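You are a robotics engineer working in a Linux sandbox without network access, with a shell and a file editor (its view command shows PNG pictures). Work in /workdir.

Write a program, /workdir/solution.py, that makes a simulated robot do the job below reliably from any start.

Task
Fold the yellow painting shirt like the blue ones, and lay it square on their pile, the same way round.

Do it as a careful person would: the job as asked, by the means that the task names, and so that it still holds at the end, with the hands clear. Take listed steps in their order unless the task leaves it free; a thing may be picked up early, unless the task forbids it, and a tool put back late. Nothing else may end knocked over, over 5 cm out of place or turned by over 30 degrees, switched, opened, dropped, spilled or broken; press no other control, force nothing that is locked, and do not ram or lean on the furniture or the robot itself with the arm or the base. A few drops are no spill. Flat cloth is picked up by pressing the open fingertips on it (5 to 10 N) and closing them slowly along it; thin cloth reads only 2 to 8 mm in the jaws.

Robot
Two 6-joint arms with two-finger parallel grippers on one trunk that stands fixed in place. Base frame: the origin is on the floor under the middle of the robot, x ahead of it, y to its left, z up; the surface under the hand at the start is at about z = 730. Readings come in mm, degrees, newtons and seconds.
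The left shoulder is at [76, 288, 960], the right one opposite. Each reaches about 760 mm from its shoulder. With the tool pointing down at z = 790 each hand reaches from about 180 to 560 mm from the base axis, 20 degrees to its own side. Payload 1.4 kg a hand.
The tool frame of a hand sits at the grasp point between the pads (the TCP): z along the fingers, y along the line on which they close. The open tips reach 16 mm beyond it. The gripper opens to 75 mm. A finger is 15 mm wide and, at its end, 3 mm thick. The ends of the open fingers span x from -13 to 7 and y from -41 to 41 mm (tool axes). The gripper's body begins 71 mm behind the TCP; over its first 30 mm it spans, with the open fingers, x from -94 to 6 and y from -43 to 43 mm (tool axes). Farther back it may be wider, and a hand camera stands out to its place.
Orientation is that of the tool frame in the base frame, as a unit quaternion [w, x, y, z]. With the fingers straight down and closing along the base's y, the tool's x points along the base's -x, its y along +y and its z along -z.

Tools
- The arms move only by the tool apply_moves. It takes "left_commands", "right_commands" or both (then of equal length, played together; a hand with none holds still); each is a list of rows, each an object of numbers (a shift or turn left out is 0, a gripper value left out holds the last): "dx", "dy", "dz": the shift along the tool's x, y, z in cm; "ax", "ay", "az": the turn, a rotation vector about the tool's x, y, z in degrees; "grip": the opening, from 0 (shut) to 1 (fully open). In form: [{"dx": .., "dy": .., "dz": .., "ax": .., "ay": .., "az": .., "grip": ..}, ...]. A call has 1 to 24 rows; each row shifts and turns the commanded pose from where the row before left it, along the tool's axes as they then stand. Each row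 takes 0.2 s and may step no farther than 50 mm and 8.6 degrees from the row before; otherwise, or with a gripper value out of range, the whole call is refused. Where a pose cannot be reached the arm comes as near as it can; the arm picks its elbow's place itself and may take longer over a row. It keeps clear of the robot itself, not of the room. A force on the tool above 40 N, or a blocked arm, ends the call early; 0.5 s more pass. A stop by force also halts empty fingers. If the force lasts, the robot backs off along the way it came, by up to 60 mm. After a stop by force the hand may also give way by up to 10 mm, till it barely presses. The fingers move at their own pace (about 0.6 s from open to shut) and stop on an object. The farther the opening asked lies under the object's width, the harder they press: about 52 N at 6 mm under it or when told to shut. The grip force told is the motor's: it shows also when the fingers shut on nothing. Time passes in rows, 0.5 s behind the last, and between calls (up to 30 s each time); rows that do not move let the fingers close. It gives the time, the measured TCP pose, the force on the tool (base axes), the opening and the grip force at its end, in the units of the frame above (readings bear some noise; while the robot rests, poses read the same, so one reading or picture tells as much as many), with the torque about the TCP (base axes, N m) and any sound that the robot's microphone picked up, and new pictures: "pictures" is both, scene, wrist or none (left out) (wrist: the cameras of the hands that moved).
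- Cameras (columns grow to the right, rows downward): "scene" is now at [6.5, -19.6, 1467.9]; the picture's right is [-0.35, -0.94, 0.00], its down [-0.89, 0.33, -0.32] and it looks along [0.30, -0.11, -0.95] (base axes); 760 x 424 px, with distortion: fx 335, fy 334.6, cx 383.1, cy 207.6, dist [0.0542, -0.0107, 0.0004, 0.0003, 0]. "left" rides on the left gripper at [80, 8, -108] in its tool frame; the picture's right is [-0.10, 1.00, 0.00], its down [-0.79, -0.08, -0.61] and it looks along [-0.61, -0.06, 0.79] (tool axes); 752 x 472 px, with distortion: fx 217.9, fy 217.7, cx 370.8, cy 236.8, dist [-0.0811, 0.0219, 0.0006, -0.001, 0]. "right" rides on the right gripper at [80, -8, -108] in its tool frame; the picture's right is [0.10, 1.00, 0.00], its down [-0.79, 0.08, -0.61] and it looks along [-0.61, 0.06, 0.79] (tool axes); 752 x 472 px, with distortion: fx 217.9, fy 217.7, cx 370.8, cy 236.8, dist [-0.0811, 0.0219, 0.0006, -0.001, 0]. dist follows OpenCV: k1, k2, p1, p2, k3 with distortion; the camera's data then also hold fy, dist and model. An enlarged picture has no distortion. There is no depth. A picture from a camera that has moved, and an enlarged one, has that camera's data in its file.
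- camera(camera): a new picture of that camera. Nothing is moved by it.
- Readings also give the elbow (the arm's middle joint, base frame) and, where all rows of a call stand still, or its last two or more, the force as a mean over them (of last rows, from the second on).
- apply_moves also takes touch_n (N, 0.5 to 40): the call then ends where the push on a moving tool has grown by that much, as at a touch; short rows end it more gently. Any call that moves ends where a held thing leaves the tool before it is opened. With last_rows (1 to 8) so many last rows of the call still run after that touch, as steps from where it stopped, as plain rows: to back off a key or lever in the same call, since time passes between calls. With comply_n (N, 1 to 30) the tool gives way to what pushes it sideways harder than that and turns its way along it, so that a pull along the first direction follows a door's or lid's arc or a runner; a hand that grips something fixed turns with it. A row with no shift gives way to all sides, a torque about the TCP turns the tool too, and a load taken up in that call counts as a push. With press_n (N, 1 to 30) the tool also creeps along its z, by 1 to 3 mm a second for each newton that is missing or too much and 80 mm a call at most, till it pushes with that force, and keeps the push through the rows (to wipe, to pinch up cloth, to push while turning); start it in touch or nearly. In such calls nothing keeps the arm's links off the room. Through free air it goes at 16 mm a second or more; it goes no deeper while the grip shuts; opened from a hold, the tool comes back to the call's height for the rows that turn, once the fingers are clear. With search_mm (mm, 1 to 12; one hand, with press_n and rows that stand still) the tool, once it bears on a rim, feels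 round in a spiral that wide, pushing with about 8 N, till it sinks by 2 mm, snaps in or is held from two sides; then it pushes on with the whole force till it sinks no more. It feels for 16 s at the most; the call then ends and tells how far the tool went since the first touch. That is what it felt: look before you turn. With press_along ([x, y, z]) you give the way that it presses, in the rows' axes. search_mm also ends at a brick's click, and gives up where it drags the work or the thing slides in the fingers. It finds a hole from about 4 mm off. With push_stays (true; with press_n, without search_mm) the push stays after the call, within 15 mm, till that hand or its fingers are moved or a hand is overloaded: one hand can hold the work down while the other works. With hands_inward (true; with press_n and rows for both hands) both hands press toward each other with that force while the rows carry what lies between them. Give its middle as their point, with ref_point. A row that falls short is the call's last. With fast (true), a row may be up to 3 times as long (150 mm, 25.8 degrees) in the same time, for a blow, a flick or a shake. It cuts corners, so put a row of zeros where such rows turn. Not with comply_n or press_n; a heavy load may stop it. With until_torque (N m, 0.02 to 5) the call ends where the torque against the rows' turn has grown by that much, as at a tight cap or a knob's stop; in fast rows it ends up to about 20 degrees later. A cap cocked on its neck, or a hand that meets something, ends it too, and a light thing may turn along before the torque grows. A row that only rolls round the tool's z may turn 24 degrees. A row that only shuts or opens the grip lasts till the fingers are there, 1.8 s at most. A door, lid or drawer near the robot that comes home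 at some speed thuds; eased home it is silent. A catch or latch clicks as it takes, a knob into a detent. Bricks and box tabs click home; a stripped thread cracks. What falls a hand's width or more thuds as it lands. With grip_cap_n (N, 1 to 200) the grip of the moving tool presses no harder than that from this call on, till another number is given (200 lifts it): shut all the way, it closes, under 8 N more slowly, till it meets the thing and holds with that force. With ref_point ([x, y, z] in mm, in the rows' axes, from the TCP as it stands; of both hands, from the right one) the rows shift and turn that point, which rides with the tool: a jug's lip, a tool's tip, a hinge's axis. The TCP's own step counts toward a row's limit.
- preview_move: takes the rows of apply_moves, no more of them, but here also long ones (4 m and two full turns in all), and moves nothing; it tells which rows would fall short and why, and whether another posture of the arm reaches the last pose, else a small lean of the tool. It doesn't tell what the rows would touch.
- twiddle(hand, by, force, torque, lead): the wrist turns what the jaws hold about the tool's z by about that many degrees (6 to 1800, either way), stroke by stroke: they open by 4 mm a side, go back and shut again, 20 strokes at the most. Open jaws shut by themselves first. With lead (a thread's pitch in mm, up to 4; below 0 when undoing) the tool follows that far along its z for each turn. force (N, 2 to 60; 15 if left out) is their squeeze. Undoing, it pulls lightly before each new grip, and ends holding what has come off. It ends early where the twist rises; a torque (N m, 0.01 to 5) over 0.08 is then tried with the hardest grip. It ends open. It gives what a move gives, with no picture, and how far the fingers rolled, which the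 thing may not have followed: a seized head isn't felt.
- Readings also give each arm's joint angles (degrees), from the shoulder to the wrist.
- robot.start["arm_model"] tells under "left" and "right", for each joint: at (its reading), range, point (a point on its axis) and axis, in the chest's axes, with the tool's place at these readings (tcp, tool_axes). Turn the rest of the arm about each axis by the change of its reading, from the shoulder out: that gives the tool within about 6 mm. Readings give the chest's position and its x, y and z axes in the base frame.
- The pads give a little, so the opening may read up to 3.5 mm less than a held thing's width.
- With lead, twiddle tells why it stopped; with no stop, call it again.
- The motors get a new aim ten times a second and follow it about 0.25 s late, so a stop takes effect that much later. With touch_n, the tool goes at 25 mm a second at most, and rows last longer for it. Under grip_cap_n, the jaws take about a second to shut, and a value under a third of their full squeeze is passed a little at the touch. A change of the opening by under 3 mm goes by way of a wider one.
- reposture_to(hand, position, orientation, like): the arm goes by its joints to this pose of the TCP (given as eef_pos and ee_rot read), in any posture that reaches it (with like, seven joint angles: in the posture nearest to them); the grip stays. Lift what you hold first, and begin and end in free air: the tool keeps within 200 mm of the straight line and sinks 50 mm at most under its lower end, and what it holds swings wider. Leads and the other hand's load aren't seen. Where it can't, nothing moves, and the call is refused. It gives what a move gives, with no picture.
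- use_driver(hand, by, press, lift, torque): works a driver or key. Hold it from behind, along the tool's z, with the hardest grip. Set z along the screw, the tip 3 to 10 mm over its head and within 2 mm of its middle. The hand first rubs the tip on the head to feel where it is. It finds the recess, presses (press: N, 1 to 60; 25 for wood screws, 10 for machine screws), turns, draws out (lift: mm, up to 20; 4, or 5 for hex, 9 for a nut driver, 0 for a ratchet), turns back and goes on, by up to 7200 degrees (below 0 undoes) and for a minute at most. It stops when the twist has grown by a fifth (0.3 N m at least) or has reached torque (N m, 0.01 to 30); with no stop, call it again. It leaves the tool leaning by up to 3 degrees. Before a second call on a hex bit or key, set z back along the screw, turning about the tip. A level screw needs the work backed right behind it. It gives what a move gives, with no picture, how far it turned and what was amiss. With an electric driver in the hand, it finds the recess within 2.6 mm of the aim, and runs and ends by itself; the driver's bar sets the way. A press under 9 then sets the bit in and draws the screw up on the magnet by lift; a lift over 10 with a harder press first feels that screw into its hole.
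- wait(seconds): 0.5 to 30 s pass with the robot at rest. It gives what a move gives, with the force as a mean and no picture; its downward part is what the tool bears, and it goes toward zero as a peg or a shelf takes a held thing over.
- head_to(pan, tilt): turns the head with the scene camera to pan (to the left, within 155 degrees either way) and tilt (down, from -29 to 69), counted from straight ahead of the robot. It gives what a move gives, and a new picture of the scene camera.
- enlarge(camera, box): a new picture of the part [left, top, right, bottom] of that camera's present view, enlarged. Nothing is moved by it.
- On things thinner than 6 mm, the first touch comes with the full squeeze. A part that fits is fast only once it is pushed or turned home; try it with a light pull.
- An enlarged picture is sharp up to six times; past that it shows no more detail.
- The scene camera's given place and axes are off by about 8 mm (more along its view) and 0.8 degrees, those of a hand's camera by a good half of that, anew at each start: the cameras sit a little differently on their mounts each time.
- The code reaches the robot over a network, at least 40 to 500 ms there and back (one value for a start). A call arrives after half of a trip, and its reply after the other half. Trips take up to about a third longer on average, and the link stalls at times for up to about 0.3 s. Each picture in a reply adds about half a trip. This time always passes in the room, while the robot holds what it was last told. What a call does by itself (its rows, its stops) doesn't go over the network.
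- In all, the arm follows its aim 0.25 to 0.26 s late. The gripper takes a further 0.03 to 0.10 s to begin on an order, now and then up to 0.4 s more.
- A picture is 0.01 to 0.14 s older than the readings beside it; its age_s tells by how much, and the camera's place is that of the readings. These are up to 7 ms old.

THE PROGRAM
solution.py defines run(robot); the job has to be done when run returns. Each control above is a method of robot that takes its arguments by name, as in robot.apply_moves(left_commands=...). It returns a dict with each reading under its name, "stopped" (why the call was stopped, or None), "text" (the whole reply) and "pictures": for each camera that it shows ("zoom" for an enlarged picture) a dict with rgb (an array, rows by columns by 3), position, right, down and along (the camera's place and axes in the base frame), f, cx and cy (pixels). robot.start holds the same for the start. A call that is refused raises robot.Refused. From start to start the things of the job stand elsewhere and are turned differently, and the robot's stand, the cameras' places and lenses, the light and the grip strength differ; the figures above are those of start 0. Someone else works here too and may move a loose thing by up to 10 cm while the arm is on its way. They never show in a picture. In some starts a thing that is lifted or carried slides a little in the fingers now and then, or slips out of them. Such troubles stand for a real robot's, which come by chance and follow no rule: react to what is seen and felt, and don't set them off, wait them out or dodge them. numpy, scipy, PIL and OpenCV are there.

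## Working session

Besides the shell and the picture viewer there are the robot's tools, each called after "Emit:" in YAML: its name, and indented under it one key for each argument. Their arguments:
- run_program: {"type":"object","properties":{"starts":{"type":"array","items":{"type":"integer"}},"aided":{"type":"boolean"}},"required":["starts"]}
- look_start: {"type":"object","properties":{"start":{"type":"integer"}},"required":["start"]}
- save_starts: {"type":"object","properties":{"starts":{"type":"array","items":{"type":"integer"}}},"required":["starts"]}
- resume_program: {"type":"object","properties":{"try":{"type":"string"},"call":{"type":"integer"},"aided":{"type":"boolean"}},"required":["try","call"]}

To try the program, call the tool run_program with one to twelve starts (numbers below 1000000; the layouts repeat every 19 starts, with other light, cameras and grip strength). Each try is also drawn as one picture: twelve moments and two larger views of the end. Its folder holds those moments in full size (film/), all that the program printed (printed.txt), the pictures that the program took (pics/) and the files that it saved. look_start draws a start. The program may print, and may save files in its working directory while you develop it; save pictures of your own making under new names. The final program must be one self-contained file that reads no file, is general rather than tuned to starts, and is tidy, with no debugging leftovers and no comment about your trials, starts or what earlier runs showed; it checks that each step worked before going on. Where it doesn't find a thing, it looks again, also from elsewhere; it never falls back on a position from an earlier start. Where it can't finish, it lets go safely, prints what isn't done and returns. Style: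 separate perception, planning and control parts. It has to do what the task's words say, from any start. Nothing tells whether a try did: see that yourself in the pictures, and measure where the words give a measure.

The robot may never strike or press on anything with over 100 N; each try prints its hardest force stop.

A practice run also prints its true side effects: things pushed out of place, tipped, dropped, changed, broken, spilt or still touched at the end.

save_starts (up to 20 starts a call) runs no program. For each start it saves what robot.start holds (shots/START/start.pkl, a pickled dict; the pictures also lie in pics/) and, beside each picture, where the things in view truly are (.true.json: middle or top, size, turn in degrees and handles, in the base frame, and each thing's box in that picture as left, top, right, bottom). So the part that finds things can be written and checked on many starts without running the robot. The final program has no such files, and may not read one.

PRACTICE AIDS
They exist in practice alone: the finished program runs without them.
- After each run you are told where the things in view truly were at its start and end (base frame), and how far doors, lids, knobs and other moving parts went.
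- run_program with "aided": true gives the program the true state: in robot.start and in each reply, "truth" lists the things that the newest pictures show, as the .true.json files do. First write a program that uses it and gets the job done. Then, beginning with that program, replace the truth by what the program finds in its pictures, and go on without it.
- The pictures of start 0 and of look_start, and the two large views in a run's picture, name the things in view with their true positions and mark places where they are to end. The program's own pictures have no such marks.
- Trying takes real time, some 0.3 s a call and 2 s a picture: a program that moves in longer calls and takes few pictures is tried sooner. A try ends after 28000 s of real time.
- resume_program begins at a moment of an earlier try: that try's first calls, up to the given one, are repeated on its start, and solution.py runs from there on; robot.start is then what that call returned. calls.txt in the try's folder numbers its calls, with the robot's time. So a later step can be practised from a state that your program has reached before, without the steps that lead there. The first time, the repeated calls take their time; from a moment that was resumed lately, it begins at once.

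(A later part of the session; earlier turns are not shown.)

```bash
cd /workdir && cat src/c_planning.py
```

```text
# ======================================================================================
# Planning: the arms
# ======================================================================================

ARM_BASE = {LEFT: np.array([60.0, 300, 960]), RIGHT: np.array([60.0, -300, 960])}
UPPER_ARM, FOREARM, FOREARM_CRANK = 264.0, np.hypot(245, 60), np.arctan2(60, 245)
JOINT_STIFFNESS = np.array([90e3, 90e3, 90e3, 25e3, 25e3, 25e3])  # N mm per radian
UP = np.array([0, 0, 1.0])

# Balls that cover the gripper's body, the wrist and the camera (tool axes), and the radii along the arm.
TOOL_BALLS = np.array([[-12, 28, -86, 20], [-12, -28, -86, 20], [-76, 28, -86, 20], [-76, -28, -86, 20],
                       [-44, 0, -125, 28], [-44, 0, -166, 30], [35, 0, -115, 12], [87, 0, -117, 27]], float)
RADII = np.r_[TOOL_BALLS[:, 3], 40, 55, 42, 30, 32, 46, 26, 28]

# The leans a hand may choose from: toward its yaw, and to the left of that.
LEANS = np.array([(a, b) for a in range(-44, 85, 4) for b in range(-56, 57, 4) if np.hypot(a - 18, b) <= 67], float)
LEFTMOST_Y = 480


@dataclass
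class Key:
    """A place for the fingertips. The hand is turned by yaw and would like its tips to lean so."""
    tip: np.ndarray
    yaw: float
    lean: np.ndarray = field(default_factory=lambda: np.zeros(2))
    firmness: float = 1.0
    level: bool = False

    def shifted(self, shift):
        return replace(self, tip=self.tip + shift)

    def raised(self, height):
        return self.shifted(height * UP)

    def toward(self, other, share):
        return Key(self.tip + share * (other.tip - self.tip), self.yaw + share * (other.yaw - self.yaw),
                   self.lean + share * (other.lean - self.lean), min(self.firmness, other.firmness))


PARKED = {LEFT: Key(at((270, 360), 965), 0), RIGHT: Key(at((160, -540), 965), -60)}


def tool_axes(yaw, leans):
    """Fingers down and turned by yaw, then with their tips leant by each of the leans."""
    upright = Rotation.from_euler("z", yaw, degrees=True).as_matrix() @ np.diag([-1.0, 1, -1])
    return Rotation.from_rotvec(np.asarray(leans) @ [[0, -1, 0], [1, 0, 0]], degrees=True).as_matrix() @ upright


def key_of(pose):
    fingers = pose.axes[:, 2]
    lean = fingers[:2] * np.degrees(np.arccos(min(1, -fingers[2]))) / max(np.hypot(*fingers[:2]), 1e-9)
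    turned = tool_axes(0, lean).T @ pose.axes
    return Key(pose.tip, heading_of((turned[0, 0], -turned[1, 0])), lean)


class Postures:
    """How an arm stands with its tips at one point, for each of several tool orientations."""

    def __init__(self, hand, tip, axes):
        axes = axes.reshape(-1, 3, 3)
        base, fingers, tcp = ARM_BASE[hand], axes[:, :, 2], tip - axes @ TIP_IN_TOOL
        wrist = tcp - 166.3 * fingers - 44 * axes[:, :, 0]
        radius = np.linalg.norm((wrist - base)[:, :2], axis=1, keepdims=True)
        ahead = (wrist - base) * [1, 1, 0] / radius
        across = np.cross(UP, ahead)

        def dot(a, b):
            return (a * b).sum(1, keepdims=True)

        pitch = np.arctan2(-fingers[:, 2:], dot(fingers, ahead))
        wrist_axis = ahead * np.sin(pitch) + UP * np.cos(pitch)
        out, up = radius - 20 - 74 * np.cos(pitch), (wrist - base)[:, 2:] + 74 * np.sin(pitch)
        span = np.clip(np.hypot(out, up), 20, UPPER_ARM + FOREARM - 0.01)
        lift = np.arctan2(out, up) - np.arccos((UPPER_ARM ** 2 + span ** 2 - FOREARM ** 2) / (2 * UPPER_ARM * span))
        bend = np.arccos((span ** 2 - UPPER_ARM ** 2 - FOREARM ** 2) / (2 * UPPER_ARM * FOREARM))
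        angles = np.degrees(np.hstack([
            lift, bend + FOREARM_CRANK, pitch - lift - bend - FOREARM_CRANK + np.pi / 2,
            np.arcsin(np.clip(dot(fingers, across), -1, 1)),
            np.arctan2(dot(axes[:, :, 1], wrist_axis), -dot(axes[:, :, 0], wrist_axis))]))
        stretch = (np.degrees(bend) - 16) / 2 - abs(np.hypot(out, up) - span) / 3
        self.margin = np.hstack([angles - [-88, 2, -88, -88, -118], [118, 175, 88, 88, 118] - angles, stretch]).min(1)

        shoulder = base + 20 * ahead
        elbow = shoulder + UPPER_ARM * (ahead * np.sin(lift) + UP * np.cos(lift))
        knuckle = shoulder + ahead * out + UP * up
        forearm = [elbow + share * (knuckle - elbow) for share in np.linspace(0, 1, 5)]
        self.joint_points = np.stack([base + 0 * wrist, shoulder, elbow, knuckle, wrist, wrist], 1)
        self.joint_axes = np.stack([UP + 0 * wrist, across, across, across, wrist_axis, fingers], 1)
        self.balls = np.concatenate([
            tcp[:, None] + TOOL_BALLS[:, :3] @ axes.transpose(0, 2, 1),
            np.stack([(shoulder + elbow) / 2, *forearm, wrist + 60 * wrist_axis,
                      (wrist + knuckle) / 2 + 70 * wrist_axis], 1)], 1)


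SIGHTING_NOISE = (1, 1, 1.5, 0.5, 0.5, 0.4)


class HandError:
    """Why a hand is not where it reads: offsets in its six joints, and a shift of the whole arm."""

    def __init__(self, hand):
        self.hand = hand
        self.causes = np.array([0, 0.4, 0.3, 0.5, 0, 0, 0, 0, 0])
        self.spread = np.diag([1.1, 0.6, 0.6, 2.5, 2, 3, 14, 14, 3]) ** 2
        self.camera = None   # how far its camera sits from the stated place
        self.known = False

    def effects(self, pose):
        """How each cause shifts the fingertips and turns the tool."""
        arm = Postures(self.hand, pose.tip, pose.axes)
        levers = np.radians(np.cross(arm.joint_axes, pose.tip.reshape(-1, 1, 3) - arm.joint_points))
        return np.hstack([np.dstack([levers, arm.joint_axes]), np.tile(np.eye(3, 6), (len(levers), 1, 1))])

    @staticmethod
    def displaced(pose, error):
        turn = Rotation.from_rotvec(error[:, 3:], degrees=True).as_matrix()
        return Pose(np.squeeze(pose.tip + error[:, :3]), np.squeeze(turn @ pose.axes))

    def as_true(self, read):
        return self.displaced(read, self.causes @ self.effects(read))

    def as_read(self, true):
        nearly = self.displaced(true, -self.causes @ self.effects(true))
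        return self.displaced(true, -self.causes @ self.effects(nearly))

    def learn(self, read, true):
        """Weigh a sighting against what is known. The shift may differ a little from place to place."""
        effects, spread = self.effects(read)[0], self.spread + np.diag([0] * 6 + [4, 4, 2])
        gain = spread @ effects @ np.linalg.inv(effects.T @ spread @ effects + np.diag(SIGHTING_NOISE) ** 2)
        self.causes = self.causes + gain @ (true.less(read) - self.causes @ effects)
        self.spread, self.known = spread - gain @ effects.T @ spread, True


@dataclass
class Room:
    """What is known that bears on the hands' ways."""
    errors: dict
    pile: Rectangle = None


def pushing(hand, pose, force):
    """The pose to ask for so that the soft arm stands at this pose and pushes down with this force."""
    arm = Postures(hand, pose.tip, pose.axes)
    levers = np.cross(arm.joint_axes[0], pose.tip - arm.joint_points[0])
    turns = -force * levers[:, 2] / JOINT_STIFFNESS
    return Pose(pose.tip + turns @ levers, Rotation.from_rotvec(turns @ arm.joint_axes[0]).as_matrix() @ pose.axes)


def sight_blockers(hand, pose, opening, own_camera):
    """Balls round the parts of an arm that may stand in a camera's view."""
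    parts = np.array([(x, side * (opening / 2 + y), z, radius) for side in (1, -1) for x, y, z, radius in
                      ((-3, 2, 8, 13), (-3, 3, -8, 16), (-3, 6, -26, 21), (-3, 8, -48, 26),
                       (-20, 25 - opening / 2, -86, 38))] + [(-44, 0, -130, 42)], float)
    gripper = np.c_[pose.tcp + parts[:, :3] @ pose.axes.T, parts[:, 3]]
    if own_camera:
        return gripper
    return np.vstack([gripper, np.c_[Postures(hand, pose.tip, pose.axes).balls[0], RADII]]) + [0, 0, 0, 15]


def crowding(room, wanted, scale):
    return 100 * (np.maximum(wanted - room, 0) / scale) ** 2


class Choices:
    """The ways in which a hand can stand at a key, and what each costs."""

    def __init__(self, hand, key, room):
        own_axes = Frame(np.zeros(2), key.yaw).axes
        self.leans = LEANS @ own_axes
        if key.level:
            self.leans = self.leans[LEANS[:, 1] == 0] + (key.lean @ own_axes[1]) * own_axes[1]
        true, pile = Pose(key.tip, tool_axes(key.yaw, self.leans)), room.pile
        read = room.errors[hand].as_read(true)
        arm = Postures(hand, true.tip, true.axes)
        self.balls = balls = arm.balls
        off_plate = np.linalg.norm(balls - np.clip(balls, PLATE[0] * [1, 1, 0], PLATE[1]), axis=2)
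        off_table = balls[..., 2] - TABLE_Z
        if pile is not None:
            beside = np.maximum(abs(pile.to_own(balls[..., :2])) - [pile.length / 2, pile.width / 2], 0)
            off_table = np.minimum(off_table, np.hypot(np.linalg.norm(beside, axis=2), balls[..., 2] - PILE_TOP))
        self.costs = (crowding(np.minimum(arm.margin, Postures(hand, read.tip, read.axes).margin), 12, 2)
                      + crowding((off_plate - RADII).min(1), 28, 4) + crowding((off_table - RADII).min(1), 22, 4)
                      + crowding(LEFTMOST_Y - (balls[..., 1] + RADII).max(1), 20, 10)
                      + 0.2 * key.firmness * ((self.leans - key.lean) ** 2).sum(1))


def arms_crowding(balls, other_balls):
    """What it costs that each of several postures comes near one of the other arm."""
    gaps = np.linalg.norm(balls[:, :, None] - other_balls, axis=3) - RADII[:, None] - RADII
    return crowding(gaps.min((1, 2)), 36, 6)


def easiest_pair(options, room):
    """Of (key, extra cost) options for each hand, the two that go best together; and their cost."""
    stances = []
    for hand in BOTH:
        found = []
        for key, extra in options[hand]:
            choice = Choices(hand, key, room)
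            found += [(cost + extra, replace(key, lean=lean), balls)
                      for cost, lean, balls in zip(choice.costs, choice.leans, choice.balls)]
        stances.append(sorted(found, key=lambda stance: stance[0])[:160])
    costs, keys, balls = zip(*stances[0])
    costs, balls = np.array(costs), np.array(balls)
    totals = np.array([costs + cost + 3 * arms_crowding(balls, other) for cost, _, other in stances[1]])
    right, left = np.unravel_index(totals.argmin(), totals.shape)
    return {LEFT: keys[left], RIGHT: stances[1][right][1]}, float(totals.min())


def cheapest_chain(choices, first_lean, other_balls):
    """One choice for each key, so that the hand is at ease, clear of the other arm and turns smoothly."""
    total, before, trail = np.zeros(1), first_lean[None], []
    for choice, other in zip(choices, other_balls):
        ways = total + 0.4 * ((choice.leans[:, None] - before) ** 2).sum(2)
        trail.append(ways.argmin(1))
        total, before = ways.min(1) + choice.costs + arms_crowding(choice.balls, other), choice.leans
    chain = [total.argmin()]
    for back in trail[:0:-1]:
        chain.append(back[chain[-1]])
    return chain[::-1]


def choose_poses(now, keys, room):
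    """For each moving hand its poses: where it is now, then at each of the keys."""
    moving = list(keys[0])
    choices = {hand: [Choices(hand, key[hand], room) for key in keys] for hand in moving}
    balls = {hand: [choice.balls[choice.costs.argmin()] for choice in choices[hand]] if hand in moving
             else [Postures(hand, now[hand].tip, now[hand].axes).balls[0]] * len(keys) for hand in BOTH}
    poses = {}
    for hand in moving * len(moving):
        chain = cheapest_chain(choices[hand], key_of(now[hand]).lean, balls[RIGHT if hand == LEFT else LEFT])
        balls[hand] = [choice.balls[i] for choice, i in zip(choices[hand], chain)]
        poses[hand] = [now[hand]] + [Pose(key[hand].tip, tool_axes(key[hand].yaw, choice.leans[i]))
                                     for key, choice, i in zip(keys, choices[hand], chain)]
    return poses


def plan_route(now, keys, room):
    """Poses close together along the straight lines from key to key."""
    last, dense = {hand: replace(key_of(now[hand]), firmness=np.inf) for hand in keys[0]}, []
    for key in keys:
        parts = 1 + int(max(max(np.linalg.norm(key[hand].tip - last[hand].tip) / 45,
                                abs(key[hand].yaw - last[hand].yaw) / 16) for hand in key))
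        dense += [{hand: last[hand].toward(key[hand], i / parts) for hand in key} for i in range(1, parts)] + [key]
        last = key
    return choose_poses(now, dense, room)


def rows_for(poses, stride, turn_stride):
    """The rows that lead the hands evenly through their poses, at most a stride (mm) in each."""
    turns = {hand: Rotation.from_matrix([pose.axes for pose in way]) for hand, way in poses.items()}
    spans = [np.linalg.norm(np.diff([pose.tip for pose in way], axis=0), axis=1) / stride for way in poses.values()]
    spans += [np.degrees((turn[:-1].inv() * turn[1:]).magnitude()) / turn_stride for turn in turns.values()]
    clock = np.r_[0, np.cumsum(np.max(spans, 0) + 1e-3)]
    ticks = np.linspace(0, clock[-1], int(np.ceil(clock[-1])) + 1)
    rows = {}
    for hand, way in poses.items():
        turn = Slerp(clock, turns[hand])(ticks)
        tips = np.array([np.interp(ticks, clock, part) for part in np.transpose([pose.tip for pose in way])]).T
        shifts = turn[:-1].inv().apply(np.diff(tips - turn.apply(TIP_IN_TOOL), axis=0)) / 10
        steps = np.c_[shifts, (turn[:-1].inv() * turn[1:]).as_rotvec(degrees=True)]
        rows[hand] = [dict(zip(("dx", "dy", "dz", "ax", "ay", "az"), map(float, step))) for step in steps]
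    return rows


# ======================================================================================
# Planning: the folds
# ======================================================================================

TWISTS = range(-40, 41, 8)   # how far the jaws may stand askew to a fold
RELEASE_LEAN = 30


def grip_options(tip, yaw):
    return [(Key(tip, yaw + twist, level=True), twist ** 2) for twist in TWISTS]


HEM_GRIPS, SHOULDER_GRIPS = (26, 36, 46), (399, 389, 379)   # where the hands may take the fold, from the hem
FIRST_FOLD_PLACE = Frame(np.array([585.0, 30]), -97)
LAY_OUT = ((-360, 335), (-290, 258), (-200, 170), (-90, 80), (-30, 35), (0, 14))
CARRY_TWIST = 8


class FirstFold:
    """The shirt is lifted by its right fold line and laid out face down, with that side on top."""

    def __init__(self, shirt, room):
        self.shirt = shirt
        self.strokes = {hand: at(10 * unit(FIRST_FOLD_PLACE.heading + 90), 0) for hand in BOTH}
        self.grips, self.cost = easiest_pair({
            hand: [(Key(at(shirt.to_base((along, -FOLD_LINE)), CLOTH_Z), shirt.heading + twist, level=True),
                    0.3 * twist ** 2 + (along - places[0]) ** 2) for along in places for twist in TWISTS]
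            for hand, places in ((LEFT, HEM_GRIPS), (RIGHT, SHOULDER_GRIPS))}, room)

    def bar(self, middle, height, heading):
        """Both hands with the fold taut between them."""
        half = np.linalg.norm(self.grips[LEFT].tip - self.grips[RIGHT].tip) / 2
        twists = {hand: key.yaw - self.shirt.heading for hand, key in self.grips.items()}
        twists = {LEFT: twists[LEFT] / 2, RIGHT: max(twists[RIGHT] / 2, CARRY_TWIST)}
        nearest = np.interp(height, (220, 320), PLATE[1, 0] + np.array([58, 20]))
        middle = np.maximum(middle, (nearest + half * abs(unit(heading)[0]), -np.inf))
        return {hand: Key(at(middle + end * half * unit(heading), CLOTH_Z + height), heading + twists[hand])
                for hand, end in zip(BOTH, (-1, 1))}

    def lift(self):
        first = np.mean([key.tip[:2] for key in self.grips.values()], 0)
        last = FIRST_FOLD_PLACE.to_base((0, LAY_OUT[0][0]))
        return [self.bar(first + share * (last - first), height,
                         self.shirt.heading + share * (FIRST_FOLD_PLACE.heading - self.shirt.heading))
                for share, height in ((0.08, 58), (0.3, 148), (0.62, 268), (0.95, 368), (1, 368))]

    def lay(self):
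        return [self.bar(FIRST_FOLD_PLACE.to_base((0, distance)), height, FIRST_FOLD_PLACE.heading)
                for distance, height in LAY_OUT]


FLAP_CORNERS = {LEFT: (-1, -1), RIGHT: (0.15, -1)}   # the ways in which hem corner and sleeve tip stand out
FLAP_INSETS = {LEFT: (24, 17), RIGHT: (-5, 25)}
FLAP_YAWS = {LEFT: 0, RIGHT: 180}
FLAP_ENDS = {LEFT: (-74, 12), RIGHT: (4, 20)}   # where they are set down: across, and how high
FLAP_ARCHES = {LEFT: 26, RIGHT: 80}
FLAP_STROKES = {LEFT: (0, 55), RIGHT: (0, 70)}
FLAP_REACHES = {LEFT: -158, RIGHT: -256}   # where they lie, across, when the cloth is drawn smooth


class SecondFold:
    """The other side is taken by hem and sleeve and turned over onto the back."""

    def __init__(self, shirt, outline, room):
        self.shirt = shirt
        self.strokes = {hand: at(FLAP_STROKES[hand] @ shirt.axes, 0) for hand in BOTH}
        rim = shirt.to_own(outline)
        self.places = {hand: rim[(rim @ FLAP_CORNERS[hand]).argmax()] + FLAP_INSETS[hand] for hand in BOTH}
        self.grips, _ = easiest_pair({
            hand: grip_options(at(shirt.to_base(place), CLOTH_Z), shirt.heading + FLAP_YAWS[hand])
            for hand, place in self.places.items()}, room)

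    def turned(self, hand, angle):
        along, (last, height) = self.places[hand][0], FLAP_ENDS[hand]
        first = FLAP_REACHES[hand] + FLAP_INSETS[hand][1]
        share = (1 - unit(angle)[0]) / 2
        place = self.shirt.to_base((along, first + share * (last - first)))
        return Key(at(place, CLOTH_Z + height + FLAP_ARCHES[hand] * unit(angle)[1]), self.grips[hand].yaw,
                   -RELEASE_LEAN * share * self.shirt.axes[1])

    def lay(self):
        return [{hand: self.turned(hand, angle) for hand in BOTH} for angle in range(0, 181, 15)]


SIDES = {LEFT: -1, RIGHT: 1}   # of the strip, which lies with its collar to the robot's right
COLLAR_INSETS = {LEFT: (-36, -7), RIGHT: (-38, 12)}   # from the collar's points to the grips
SHOULDER_YAWS = {LEFT: (85, 95), RIGHT: (130, 60)}   # as the shoulders are taken, and as they are laid down
SHOULDER_STROKES = {LEFT: (-30, -8), RIGHT: (-28, 16)}
SHOULDER_MARGIN = 17   # the least cloth round a grip
SHOULDER_SPREAD = 5
PACKET_END_Y = 110   # the strip is first drawn along till its hem is here, in reach of both hands
DRAW_SLACK = 27
CROSS_WAY = ((230, 130), (130, 130), (62, 85), (0, 28))   # from the hem, and how high
CROSS_LEAN = 40


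class CrossFold:
    """The strip is taken by its shoulders and its upper half turned over onto the lower."""

    def __init__(self, strip, shape, room):
        self.hem = hem = Frame(strip.to_base((-strip.length / 2, 0)), strip.heading)
        self.strokes = {hand: at(SHOULDER_STROKES[hand] @ hem.axes, 0) for hand in BOTH}
        rim = hem.to_own(shape.outline)
        self.places = {}
        for hand, side in SIDES.items():
            half = rim[side * rim[:, 1] > 30]
            collar_point = half[half[:, 0] > half[:, 0].max() - 2].mean(0)
            inward = collar_point + COLLAR_INSETS[hand] - np.outer(range(30), (0, side))
            self.places[hand] = inward[np.argmax(shape.beyond(hem.to_base(inward)) < -SHOULDER_MARGIN)]
        self.grips, _ = easiest_pair({
            hand: grip_options(at(hem.to_base(place), CLOTH_Z + 2), hem.heading + SHOULDER_YAWS[hand][0])
            for hand, place in self.places.items()}, room)

    def turned(self, hand, along, height, share):
        (first, last), grip = SHOULDER_YAWS[hand], self.grips[hand]
        place = self.hem.to_base((along, self.places[hand][1] + SIDES[hand] * SHOULDER_SPREAD))
        return Key(at(place, CLOTH_Z + height), grip.yaw + share * (last - first),
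                   grip.lean + share * CROSS_LEAN * self.hem.axes[0])

    def lay(self):
        drawn = max(0, self.hem.origin[1] - PACKET_END_Y)
        middle = np.mean([place[0] for place in self.places.values()])
        draw = [{hand: self.turned(hand, place[0] + farther, height, 0) for hand, place in self.places.items()}
                for farther, height in ((0, 45), (drawn - DRAW_SLACK, 110))]
        return draw + [{hand: self.turned(hand, drawn + along + middle - place[0], height, share)
                        for hand, place in self.places.items()}
                       for (along, height), share in zip(CROSS_WAY, (0.3, 0.7, 1, 1))]


SPINE_INSET = (20, 22)   # from the packet's fold and from its sides
SPINE_YAWS = {LEFT: -110, RIGHT: -42}
TOW_LEAN = 20
PLACE_BIAS = (11, -6)   # from the pile's middle to the packet's, which settles toward the hands when let go
# The left hand's way in to its last place: beyond it, to its left, how high, and the packet's turn.
TOW_CURVE = ((95, 58, 100, 60), (82, 34, 102, 45), (68, 17, 102, 30), (53, 6, 98, 15), (38, 0, 90, 0), (20, 0, 78, 0))
END_HEIGHT = 68
TRAILS_SHORT = 8   # how far the packet lies short of its place at the end of that way


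class Tow:
    """The packet is taken by its fold, drawn low over the table and in a curve up onto the pile."""

    def __init__(self, packet, room):
        self.packet = packet
        self.places = {hand: np.array([SPINE_INSET[0] - packet.length / 2, side * (SPINE_INSET[1] - packet.width / 2)])
                       for hand, side in SIDES.items()}
        self.grips, _ = easiest_pair({
            hand: grip_options(at(packet.to_base(place), CLOTH_Z + 5), packet.heading + SPINE_YAWS[hand])
            for hand, place in self.places.items()}, room)

    def hands(self, packet, height):
        """Where the hands are when they hold the packet at this place."""
        turn = Frame(np.zeros(2), packet.heading - self.packet.heading)
        return {hand: Key(at(packet.to_base(self.places[hand]), CLOTH_Z + height), grip.yaw + turn.heading,
                          turn.to_base(grip.lean) + TOW_LEAN * unit(packet.heading))
                for hand, grip in self.grips.items()}

    def led_by_left(self, place, height, heading):
        return self.hands(Frame(Frame(place, heading).to_base(-self.places[LEFT]), heading), height)

    def goal(self, pile, short=0):
        """Where the packet is to lie on the pile, or this far short of that."""
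        return replace(self.packet, origin=pile.to_base(np.add(PLACE_BIAS, (short, 0))), heading=pile.heading)

    def toward(self, pile):
        end = Frame(self.goal(pile).to_base(self.places[LEFT]), pile.heading)
        curve = [(end.to_base(place), height, end.heading + turn) for *place, height, turn in TOW_CURVE]
        first, (entry, _, heading) = self.grips[LEFT].tip[:2], curve[0]
        line = [(first + share * (entry - first), height, self.packet.heading + turned * (heading - self.packet.heading))
                for share, height, turned in ((0.1, 40, 0.1), (0.55, 88, 0.7))]
        return [self.led_by_left(*place) for place in line + curve]
```

```bash
cd /workdir && cat src/d_control.py
```

```text
# ======================================================================================
# Control: the robot
# ======================================================================================

FULL_OPENING = 75.0
HEAD_TURNS = ((-8, 60), (-25, 62), (12, 56))
TABLE_AREA = ((200, -600), (740, 440))
HOVER = 70
WIGGLE = 0.12


class Rig:
    """The robot: what its hands were last told, what they read, and how far that is from the truth."""

    def __init__(self, robot):
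        self.robot, self.reply = robot, robot.start
        self.told = {hand: self.read(hand) for hand in BOTH}
        self.adrift = set()   # the hands that fell short of what they were told
        self.scene = None
        self.scene_shift = np.zeros(3)
        self.errors = {hand: HandError(hand) for hand in BOTH}
        self.room = Room(self.errors)

    # ---- readings

    def read(self, hand):
        axes = Rotation.from_quat(np.roll(self.reply[hand + "_ee_rot"], -1)).as_matrix()
        return Pose(np.array(self.reply[hand + "_eef_pos"]) + axes @ TIP_IN_TOOL, axes)

    def opening(self, hand):
        return self.reply[hand + "_width"]

    def true(self, hand):
        return self.errors[hand].as_true(self.read(hand))

    def blockers(self, camera="scene"):
        return np.vstack([sight_blockers(hand, self.true(hand), self.opening(hand), hand == camera) for hand in BOTH])

    # ---- looking

    def turn_head(self, pan, tilt):
        self.scene = View(self.robot.head_to(pan=pan, tilt=tilt)["pictures"]["scene"])

    def look(self, points):
        """An enlarged scene picture of the table round these points."""
        (x0, y0), (x1, y1) = np.min(points, 0), np.max(points, 0)
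        corners = self.scene.pixels([(x, y, TABLE_Z + 20) for x in (x0, x1) for y in (y0, y1)])
        size = np.array(self.scene.rgb.shape[1::-1])
        box = np.r_[np.clip(corners.min(0) - 16, 0, size - 40), np.clip(corners.max(0) + 16, 40, size)]
        view = View(self.robot.enlarge(camera="scene", box=[int(edge) for edge in box])["pictures"]["zoom"])
        view.position += self.scene_shift
        return view

    def sight(self, hand, shape):
        """Where a hand truly is, told by its camera's view of a shape; None if that does not show."""
        view, read, error = View(self.robot.camera(camera=hand)["pictures"][hand]), self.read(hand), self.errors[hand]
        if error.camera is None and self.opening(hand) > 60:
            error.camera = camera_shift(view, read, self.opening(hand))
        if error.camera is not None:
            view.position += read.axes @ error.camera
        guess = error.as_true(read)
        turn = guess.axes @ read.axes.T
        view.position, view.axes = guess.tip + turn @ (view.position - read.tip), view.axes @ turn.T
        doubt = FIRST_DOUBT if not error.known else FLAT_DOUBT if shape.flat else THICK_DOUBT
        true, fitting = locate_hand(view, guess, shape, self.blockers(hand), doubt)
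        return true if fitting > 0.6 else None

    def sees_in_place(self, shape):
        """Whether the hands' cameras find a shape where it is thought to lie. A flat one also corrects the hands."""
        in_place = False
        for hand in BOTH:
            true = self.sight(hand, shape)
            if true is not None and np.linalg.norm(true.less(self.true(hand)) * [1, 1, 0, 0, 0, 3]) < 14:
                in_place = True
                if shape.flat:
                    self.errors[hand].learn(self.read(hand), true)
        return in_place

    # ---- moving

    def play(self, rows, fast=False):
        """Send rows for one hand or both. Gives None, or why they were stopped."""
        for first in range(0, len(next(iter(rows.values()))), 24):
            self.reply = self.robot.apply_moves(fast=fast, **{hand + "_commands": part[first:first + 24]
                                                   for hand, part in rows.items()})
            self.adrift |= {hand for hand in rows if hand + " hand out of reach" in self.reply["text"]}
            if self.reply["stopped"]:
                self.told.update({hand: self.read(hand) for hand in rows})
                return self.reply["stopped"]
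        return None

    def go_through(self, poses, stride, opening=None, pushes=False):
        """Move through poses as read; each hand's list begins with the pose it was last told."""
        fast = stride > 46
        rows = rows_for(poses, stride, 20 if fast else 7.5)
        if opening is not None:
            for part in rows.values():
                part[0]["grip"] = opening / FULL_OPENING
        self.told.update({hand: way[-1] for hand, way in poses.items()})
        hindrance = self.play(rows, fast)
        if hindrance:
            raise Trouble(hindrance)
        if self.adrift and not pushes:
            missed = max(np.linalg.norm(self.told[hand].tip - self.read(hand).tip) for hand in self.adrift)
            self.told.update({hand: self.read(hand) for hand in self.adrift})
            self.adrift = set()
            if missed > 35:
                raise Trouble("a place was out of reach")

    def route(self, keys):
        """The poses to ask for so that the true fingertips pass through keys."""
        ways = plan_route({hand: self.errors[hand].as_true(self.told[hand]) for hand in BOTH}, keys, self.room)
        return {hand: [self.told[hand], *map(self.errors[hand].as_read, way[1:])] for hand, way in ways.items()}

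    def follow(self, keys, stride, opening=None):
        self.go_through(self.route(keys), stride, opening)

    def here(self, hand):
        return key_of(self.errors[hand].as_true(self.told[hand]))

    def travel(self, goal, opening=None):
        """Move empty hands to a key, high over everything on the table."""
        keys = [{hand: self.here(hand).toward(key, share) for hand, key in goal.items()} for share in (0.03, 0.88)]
        near_plate = min(k.tip[0] for key in keys for k in key.values()) < PLATE[1, 0] + 60
        height = PLATE[1, 2] + 45 if near_plate else PILE_TOP + 90
        keys = [{hand: replace(k, tip=np.maximum(k.tip, (PLATE[1, 0] + 60, -np.inf, height))) for hand, k in key.items()}
                for key in keys]
        self.follow(keys + [goal], 46, opening)

    def park(self):
        away = {hand: key for hand, key in PARKED.items() if np.linalg.norm(self.here(hand).tip - key.tip) > 25}
        if away:
            self.travel(away)

    def settle(self, keys):
        """Ask for as much more as the soft arms have stayed behind these keys."""
        lags = {hand: np.clip(key.tip - self.true(hand).tip, -15, 15) for hand, key in keys.items()}
        if max(map(np.linalg.norm, lags.values())) > 5:
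            self.go_through({hand: [self.told[hand], replace(self.told[hand], tip=self.told[hand].tip + 0.8 * lag)]
                             for hand, lag in lags.items()}, 10)

    # ---- gripping

    def touch(self, grips, opening):
        """Set the open fingertips lightly on the cloth, making up for the arms' lag. Gives the poses aimed at."""
        ways = self.route([{hand: key.raised(height) for hand, key in grips.items()} for height in (36, 0)])
        aims = {hand: way[-1] for hand, way in ways.items()}
        self.go_through({hand: ways[hand][:-2] + [aim.raised(36), aim.raised(22)] for hand, aim in aims.items()},
                        16, opening)
        aims = {hand: Pose(aim.tip + at(np.clip(aim.tip - self.read(hand).tip, -10, 10), 0), aim.axes)
                for hand, aim in aims.items()}
        self.go_through({hand: [self.told[hand], aim.raised(14), aim, pushing(hand, aim.raised(-3), 3)]
                         for hand, aim in aims.items()}, 11, pushes=True)
        return aims

    def shut(self, aims, opening, force):
        """Push the fingertips on the cloth, close them slowly along it, and take the push off."""
        self.go_through({hand: [self.told[hand], pushing(hand, Pose(at(aim.tip, self.read(hand).tip[2]), aim.axes), force)]
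                         for hand, aim in aims.items()}, 12, pushes=True)
        rows = [{"grip": float(grip), "dz": WIGGLE * (-1) ** i}
                for i, grip in enumerate(np.linspace(opening / FULL_OPENING, 0, 5)[1:])]
        if self.play({hand: rows for hand in aims}):
            self.play({hand: [{"grip": 0.0}] for hand in aims})
        with suppress(Trouble):   # cloth that escapes here shows in the opening
            self.go_through({hand: [self.told[hand], aim.raised(12)] for hand, aim in aims.items()}, 25)

    def pinch(self, grips, opening, thinnest):
        """Pinch up cloth at each grip; a hand that got too little tries again, wider and harder."""
        for attempt in range(4):
            wide = opening + 5 * attempt
            self.shut(self.touch(grips, wide), wide, 7 + attempt)
            grips = {hand: key for hand, key in grips.items() if self.opening(hand) < thinnest[hand] - 0.2 * attempt}
            if not grips:
                return
            self.play({hand: [{"grip": wide / FULL_OPENING}] for hand in grips})
        raise Trouble("the cloth could not be pinched up")

    def carry(self, keys, stride):
        self.follow(keys, stride)
        if min(self.opening(hand) for hand in keys[0]) < 0.5:
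            raise Trouble("the cloth slipped out of the fingers")

    def let_go(self, strokes, opening=28):
        """Open the jaws while they stroke the cloth's edge outward, and draw them off."""
        self.follow([{hand: replace(self.here(hand).shifted(stroke), firmness=10) for hand, stroke in strokes.items()}],
                    max(20, *map(np.linalg.norm, strokes.values())) / 5, opening)
        ways_out = {}
        for hand, stroke in strokes.items():
            back = -self.true(hand).axes[:, 2]
            ways_out[hand] = back if back @ stroke > -0.3 * np.linalg.norm(stroke) else UP
        self.follow([{hand: replace(self.here(hand).shifted(back * way + height * UP), firmness=3)
                      for hand, way in ways_out.items()} for back, height in ((22, 4), (35, 22), (45, 60))], 20)

    def put_down(self):
        """Lower what the hands hold till it lies on the table or the pile, and let go of it."""
        holding = {hand: self.here(hand) for hand in BOTH if self.opening(hand) < 20}
        for key in holding.values():
            place = np.maximum(key.tip[:2], (PLATE[1, 0] + 110, -np.inf))
            key.tip = at(place, min(key.tip[2], 35 + (PILE_TOP if self.room.pile.beyond(place) < 40 else TABLE_Z)))
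        if holding:
            with suppress(Trouble):
                self.follow([holding], 20)
            self.play({hand: [{"grip": 0.5}] for hand in holding})
            self.follow([{hand: self.here(hand).raised(70) for hand in holding}], 20)


# ======================================================================================
# Control: the job
# ======================================================================================

# For each stage: how wide the jaws open to pinch, and the least that each hand must then hold.
PINCHES = {OPEN: (40, {LEFT: 2.6, RIGHT: 2.1}), HALF_FOLDED: (30, {LEFT: 1.2, RIGHT: 1.2}),
           STRIP: (38, {LEFT: 2.1, RIGHT: 2.1}), PACKET: (46, {LEFT: 3.4, RIGHT: 3.4})}
MOST_HOLDS = 9


class Job:
    def __init__(self, robot):
        self.rig = Rig(robot)
        self.blue = None
        self.doubted = None   # a shape that the hands' cameras did not find in its place

    # ---- looking

    def find_pile(self, view):
        """Note where the pile is, if all of it shows in this view."""
        rig, blue = self.rig, find_cloth(view, BLUE_HUE, PILE_HEIGHTS)
        if blue is not None and blue.area > 30e3:
            self.blue = find_cloth(rig.look(blue.outline), BLUE_HUE, PILE_HEIGHTS) or blue
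            rig.room.pile = fit_rectangle(self.blue, 0)

    def survey(self):
        """Clear the view and find the pile and the shirt, with the head turned elsewhere if need be."""
        rig = self.rig
        rig.park()
        for attempt, (pan, tilt) in enumerate(HEAD_TURNS):
            if attempt or rig.scene is None:
                rig.turn_head(pan, tilt)
            view = rig.look(TABLE_AREA)
            if self.blue is None:
                self.find_pile(view)
            seen = find_cloth(view, YELLOW_HUE, RIM_HEIGHTS[OPEN])
            shirt = seen and self.blue and recognise_shirt(rig.look(seen.outline), rig.blockers(), rig.room.pile)
            if shirt:
                return shirt
        return None

    def calibrate(self, shirt):
        """Correct the scene camera's place by the open shirt's size, and by where the hands see it."""
        rig, camera = self.rig, self.rig.scene
        shift = camera.axes[2] * (camera.position[2] - CLOTH_Z) * (1 / shirt.scale - 1) / camera.axes[2, 2]
        shirt = self.shift_scene(shift, shirt)
        middle = shirt.frame.to_base((150, 0))
        rig.travel({hand: Key(at((350, middle[1] / 2 + y), 880), 0) for hand, y in zip(BOTH, (110, -110))}, FULL_OPENING)
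        sightings = {hand: (rig.read(hand), rig.sight(hand, shirt.shape)) for hand in BOTH}
        if any(true is None for _, true in sightings.values()):
            raise Trouble("a hand's camera did not find the shirt")
        again = self.survey()
        if again is None or again.stage != OPEN or np.percentile(shirt.shape.beyond(again.shape.outline), 90) > 5:
            raise Trouble("the shirt was moved")
        for hand, sighting in sightings.items():
            rig.errors[hand].learn(*sighting)
        shift = at(-np.mean([error.causes[6:] for error in rig.errors.values()], 0), 0)
        for error in rig.errors.values():
            error.causes[6:] += shift
        return self.shift_scene(shift, again)

    def shift_scene(self, shift, shirt):
        rig = self.rig
        rig.scene_shift += shift
        shirt.view.position += shift
        rig.room.pile.origin += shift[:2]
        return recognise_shirt(shirt.view, shirt.balls, rig.room.pile) or shirt

    # ---- the holds

    def take(self, grips, shirt):
        """Pinch the shirt at the grips, unless it is no longer where the last look found it."""
        rig = self.rig
        opening, thinnest = PINCHES[shirt.stage]
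        rig.travel({hand: key.raised(HOVER) for hand, key in grips.items()}, opening)
        confirmed = self.doubted is not None and np.percentile(abs(self.doubted.beyond(shirt.shape.outline)), 90) < 4
        if not rig.sees_in_place(shirt.shape) and not confirmed:
            self.doubted = shirt.shape
            raise Trouble("the shirt seems to have been moved")
        rig.pinch(grips, opening, thinnest)

    def fold_first_side(self, shirt):
        rig = self.rig
        if not all(error.known for error in rig.errors.values()):
            shirt = self.calibrate(shirt)
        plan = FirstFold(shirt.frame, rig.room)
        self.take(plan.grips, shirt)
        rig.carry(plan.lift(), 34)
        rig.carry(plan.lay(), 26)
        rig.let_go(plan.strokes)

    def fold_second_side(self, shirt):
        rig = self.rig
        plan = SecondFold(shirt.frame, shirt.shape.outline, rig.room)
        self.take(plan.grips, shirt)
        way = plan.lay()
        rig.carry(way, 26)
        rig.settle(way[-1])
        rig.let_go(plan.strokes)

    def fold_across(self, shirt):
        rig = self.rig
        plan = CrossFold(shirt.frame, shirt.shape, rig.room)
        self.take(plan.grips, shirt)
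        way = plan.lay()
        rig.carry(way, 26)
        rig.settle(way[-1])
        rig.let_go(plan.strokes)

    def stack(self, shirt):
        rig = self.rig
        self.find_pile(rig.look(TABLE_AREA))
        pile, plan = rig.room.pile, Tow(shirt.frame, rig.room)
        self.take(plan.grips, shirt)
        way = plan.toward(pile)
        rig.carry(way, 22)
        rig.settle(way[-1])
        self.square_up(plan, pile)
        rig.let_go({hand: at(-10 * unit(pile.heading), 0) for hand in BOTH})

    def square_up(self, plan, pile):
        """Look how the packet trails, and draw it the last of the way so that it comes to lie square."""
        rig, expected, aim = self.rig, plan.goal(pile, TRAILS_SHORT), plan.goal(pile)
        view = rig.look(expected.surroundings(50))
        shape = find_cloth(view, YELLOW_HUE, RIM_HEIGHTS[STACKED])
        if shape is not None:
            rim = shape.open_rim(view, rig.blockers())
            off = fit_trailing(expected, rim[expected.to_own(rim)[:, 0] > -50]) * (0.6, 1, 0.7)
            aim = Frame(aim.to_base(-off[:2]), aim.heading - off[2])
        last = plan.hands(aim, END_HEIGHT)
        rig.carry([last], 8)
        rig.settle(last)

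    def run(self):
        """Gives None when the shirt lies on the pile, else what is not done."""
        holds = {OPEN: self.fold_first_side, HALF_FOLDED: self.fold_second_side,
                 STRIP: self.fold_across, PACKET: self.stack}
        for _ in range(MOST_HOLDS):
            shirt = self.survey()
            if shirt is None:
                return "the pile or the shirt was not found, or the shirt lies crumpled"
            if shirt.stage == STACKED:
                return None
            try:
                holds[shirt.stage](shirt)
            except (Trouble, self.rig.robot.Refused) as trouble:
                print("Looking again:", trouble)
                self.rig.put_down()
        return f"the shirt is {shirt.stage}, and not on the pile"


def run(robot):
    try:
        undone = Job(robot).run()
    except (Trouble, robot.Refused) as trouble:
        undone = f"the shirt is not on the pile, for the hands could not go on ({trouble})"
    print("Not done: " + undone if undone else "Done: the shirt lies folded on the pile.")
```

```bash
cd /workdir && cat dev/all.sh dev/st.py dev/fin.py dev/z.py dev/lv.py dev/held.py; sh dev/all.sh 024; python3 dev/fin.py 024
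```

```text
cd /workdir; date; python3 dev/w.py $1 | sed 's/t2 //g' | cut -c1-200; python3 dev/z.py 4 125 250 1.15 735 $(python3 dev/st.py $1 s); cp pics/m.png pics/m2.png; python3 dev/z.py 6 135 145 1 750 $(python3 dev/st.py $1 p); cp pics/m.png pics/m1.png;  python3 dev/z.py 6 150 135 0.85 780 $(python3 dev/st.py $1 e)
# st.py RUN stage(s) [starts] : the survey pictures at which the shirt was recognised at that stage
import sys,glob,re,os
run,stages=sys.argv[1],sys.argv[2];N={'o':'open','h':'folded on one side','s':'a strip','p':"folded",'e':'on the pile'}
for c in stages:
  for d in ([f'runs/{run}_start{s}' for s in sys.argv[3:]] or sorted(glob.glob(f'runs/{run}_start*'))):
    Z=sorted(glob.glob(d+'/pics/*zoom.png'));calls=[l for l in open(d+'/calls.txt')];en=[int(l.split()[0].rstrip(':.')) for l in calls if 'enlarge' in l];hit=None
    for l in open(d+'/log.txt'):
        m=re.match(r'SURVEY (\d+) (.*)',l)
        if m and m[2]==N[c]: hit=int(m[1])
    if hit in en: print(Z[en.index(hit)])
    elif c=='e': print(Z[-1])
import pickle,json,glob,numpy as np,sys,re
np.set_printoptions(precision=0,suppress=True,linewidth=200)
for d in sorted(glob.glob('runs/%s_*'%sys.argv[1])):
    T={t[0]:t for t in pickle.load(open(d+'/truth.pkl','rb'))};S={m[2]:int(m[1]) for m in re.finditer(r'SURVEY (\d+) (.*)',open(d+'/log.txt').read())}
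    o=d.split('start')[-1]+' tops '+' '.join('%d'%(T[n][1]['top_z']-(772 if 'pile' in k else 730)) for k,n in S.items() if n in T and k!='open')
    if 'folded' in S:
        t=T[S['folded']][1];o+=' p-neck %d'%(t['neck'][1]-np.mean(t['own_corners'][:2],0)[1])
    if 'on the pile' in S:
        _,t,p=T[S['on the pile']];p=[q[2] for q in T.values() if q[2]][0];c=np.array(p[0][0])
        o+=' corners '+' '.join(str((np.array(k[:2])-c).astype(int)) for k in t['corners'])+' neck %s hem %d mid %s'%((t['neck'][:2]-c).astype(int),np.mean(t['own_corners'][:2],0)[0]-c[0],(t['centre'][:2]-c).astype(int))
    print(o)
import sys,os,glob;sys.path.insert(0,'/workdir/dev')
from vis import *
# z.py cols half_x half_y mm/px z files : ortho crops centred on the yellow cloth
cols=int(sys.argv[1]);hx,hy,s,z=map(float,sys.argv[2:6]);out=[]
if os.path.exists('/workdir/pics/m.png'): os.remove('/workdir/pics/m.png')
for f in sys.argv[6:]:
    p=load(f);c=ortho(p,z,(150,750),(-700,500),3);h=cv2.cvtColor(c,cv2.COLOR_BGR2HSV).astype(int)
    m=cv2.morphologyEx(((abs(h[...,0]-25)<8)&(h[...,1]>105)&(h[...,2]>70)).astype(np.uint8),cv2.MORPH_OPEN,np.ones((5,5)));r,q=np.nonzero(m)
    x,y=(750-3*r.mean(),500-3*q.mean()) if len(r) else (400,0);x,y=round(x),round(y)
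    c=ortho(p,z,(x-hx,x+hx),(y-hy,y+hy),s);p=f.split('/');lab=p[1][:3]+'/'+p[1].split('start')[-1]+' '+p[-1][:3]+' %d,%d'%(x,y)
    cv2.putText(c,lab,(3,12),0,.42,(0,0,0),3);cv2.putText(c,lab,(3,12),0,.42,(255,255,255),1);out.append(c)
while len(out)%cols: out.append(out[0]*0)
cv2.imwrite('/workdir/pics/m.png',np.vstack([np.hstack(out[i:i+cols]) for i in range(0,len(out),cols)]))
import sys;sys.path.insert(0,'/workdir/dev')
from seen import *
import glob,json,re
def view_at(d,call,shift=True):
    P=sorted(f for f in glob.glob(d+'/pics/*.png') if '/000_' not in f)
    C=[int(l.split()[0]) for l in open(d+'/calls.txt') if any(k in l for k in('enlarge','camera','head_to'))]
    f=P[C.index(call)];j=json.load(open(f[:-4]+'.json'));j['rgb']=cv2.imread(f)[...,::-1];v=M.View(j)
    if shift and 'zoom' in f: v.position+=eval(re.findall(r'_STATE= (.*)',open(d+'/log.txt').read())[-1])[0]
    return v
def surveys(d):
    S={}
    for m in re.finditer(r'SURVEY (\d+) (.*)',open(d+'/log.txt').read()): S.setdefault(m[2],int(m[1]))
    return S
NOB=np.array([[0,0,3000,1.]]);FAR=M.Rectangle(np.array([0,-2000.]),0,200,200)
def shirt_at(d,stage):
    S=surveys(d);return M.recognise_shirt(view_at(d,S[stage]),NOB,FAR) if stage in S else None
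def dirs(r): return sorted(glob.glob('/workdir/runs/%s_start*'%r),key=lambda d:int(d.split('start')[-1]))
# held.py RUN hold(1-4) l|r starts
import sys,re,subprocess
r,k,h=sys.argv[1:4]
for s in sys.argv[4:]:
    n=int(re.findall(r'HELD (\d+)',open(f'runs/{r}_start{s}/log.txt').read())[int(k)-1])
    sys.stdout.flush();subprocess.run(['python3','dev/pc.py',f'{r}/{s}:{n-(h=="l")}'])
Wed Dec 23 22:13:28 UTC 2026
69: l3.5 r2.9, || || l2.2 r1.9, || h-97.2 427x179 l1.9 r3.2, l3.8, || h81.3 213x198 l8.3 r6.4, || h0.1 202x202 
70: l3.8 r2.7, || || l3.0 r1.9, || h-97.1 421x176 l3.5 r4.3, || h85.4 210x189 l6.2 r6.5, || h1.9 207x191 
81: l3.4 r3.4, || || l2.0 r2.4, || h-96.3 423x179 l1.7 r3.1, l4.1, || h88.6 208x188 l6.8 r4.8, || h4.2 203x194 
82: l4.1 r4.1, || || l1.9 r3.3, || h-95.1 425x179 l0.0 r3.0, l2.2, || h89.4 208x199 l6.3 r5.2, || h3.9 200x222 
85: l4.1 r3.6, || || l1.6 r3.1, || h-96.8 425x178 l0.9 r3.4, l5.0, || h85.4 204x199 l4.7 r5.2, || h5.0 198x199 
90: l1.9 r3.4, l3.4, || || l3.0 r1.9, || h-99.4 420x166 l1.9 r3.8, l6.8, || h84.1 219x181 l6.1 r7.2, || h4.3 212x190 
93: l3.9 r3.4, || || l2.5 r1.7, || h-97.0 423x172 l2.2 r3.9, || h86.1 205x195 l6.2 r6.7, || h3.1 202x195 
94: l4.1 r3.4, || || l1.9 r2.2, || h-95.6 420x181 l2.4 r2.9, || h86.9 207x192 l6.7 r5.0, || h-0.0 199x201 
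95: l3.7 r4.1, || || l2.2 r1.9, || h-95.8 423x180 l2.6 r3.0, || h87.2 207x191 l6.7 r5.5, || h-0.4 201x200 
96: l3.6 r3.5, || || l2.1 r2.0, || h-97.2 425x176 l2.5 r2.9, || h86.4 199x187 l7.5 r6.8, || h-3.3 201x189 
98: l2.9 r3.8, || || l2.2 r1.9, || h-99.2 427x177 l2.9 r3.2, || h83.3 210x197 l6.7 r5.1, || h0.7 199x203 
99: l4.0 r3.6, || || l2.3 r1.7, || h-95.2 423x177 l0.0 r4.0, l4.0, || h88.4 207x193 l6.6 r4.6, || h0.8 204x206 
69 tops 24 32 40 32 p-neck 27 corners [ 88 -99] [ 72 109] [-102   91] [-105  -83] neck [103  -6] hem 73 mid [-11   1]
70 tops 26 40 43 37 p-neck 21 corners [-104  -94] [ 87 -86] [73 95] [-106   80] neck [96  2] hem 73 mid [-16  -1]
81 tops 27 38 42 35 p-neck 21 corners [-104  -79] [ 86 -92] [80 97] [-95  83] neck [98  4] hem 80 mid [-10   0]
82 tops 25 29 45 40 p-neck 18 corners [-93 -91] [ 93 -80] [ 78 121] [-99  86] neck [98  3] hem 85 mid [-7  3]
85 tops 27 31 39 36 p-neck 6 corners [-107  -84] [  85 -102] [ 70 115] [-104   72] neck [91 -4] hem 77 mid [-14  -3]
90 tops 22 27 54 45 p-neck 42 corners [-102  -82] [103 -76] [83 88] [-101   83] neck [102   4] hem 57 mid [-21   7]
93 tops 23 38 46 31 p-neck 14 corners [  76 -112] [ 75 101] [-100   72] [-97 -97] neck [ 90 -21] hem 85 mid [-15  -6]
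94 tops 23 47 42 38 p-neck 18 corners [-101  -80] [ 85 -82] [ 84 100] [-99  88] neck [95  6] hem 79 mid [-14   3]
95 tops 25 33 40 33 p-neck 9 corners [ 96 -80] [ 90 107] [-97  95] [-105  -78] neck [94 -1] hem 90 mid [-10   5]
96 tops 30 40 49 35 p-neck 0 corners [  84 -104] [103  84] [-91  86] [-103  -84] neck [101   6] hem 75 mid [-9 -4]
98 tops 19 46 43 39 p-neck 22 corners [ 76 -98] [88 97] [-99  91] [-111  -78] neck [93  0] hem 72 mid [-15   6]
99 tops 24 32 44 36 p-neck 14 corners [-103  -86] [ 89 -84] [88 93] [-106   76] neck [97 11] hem 84 mid [-13   2]
```

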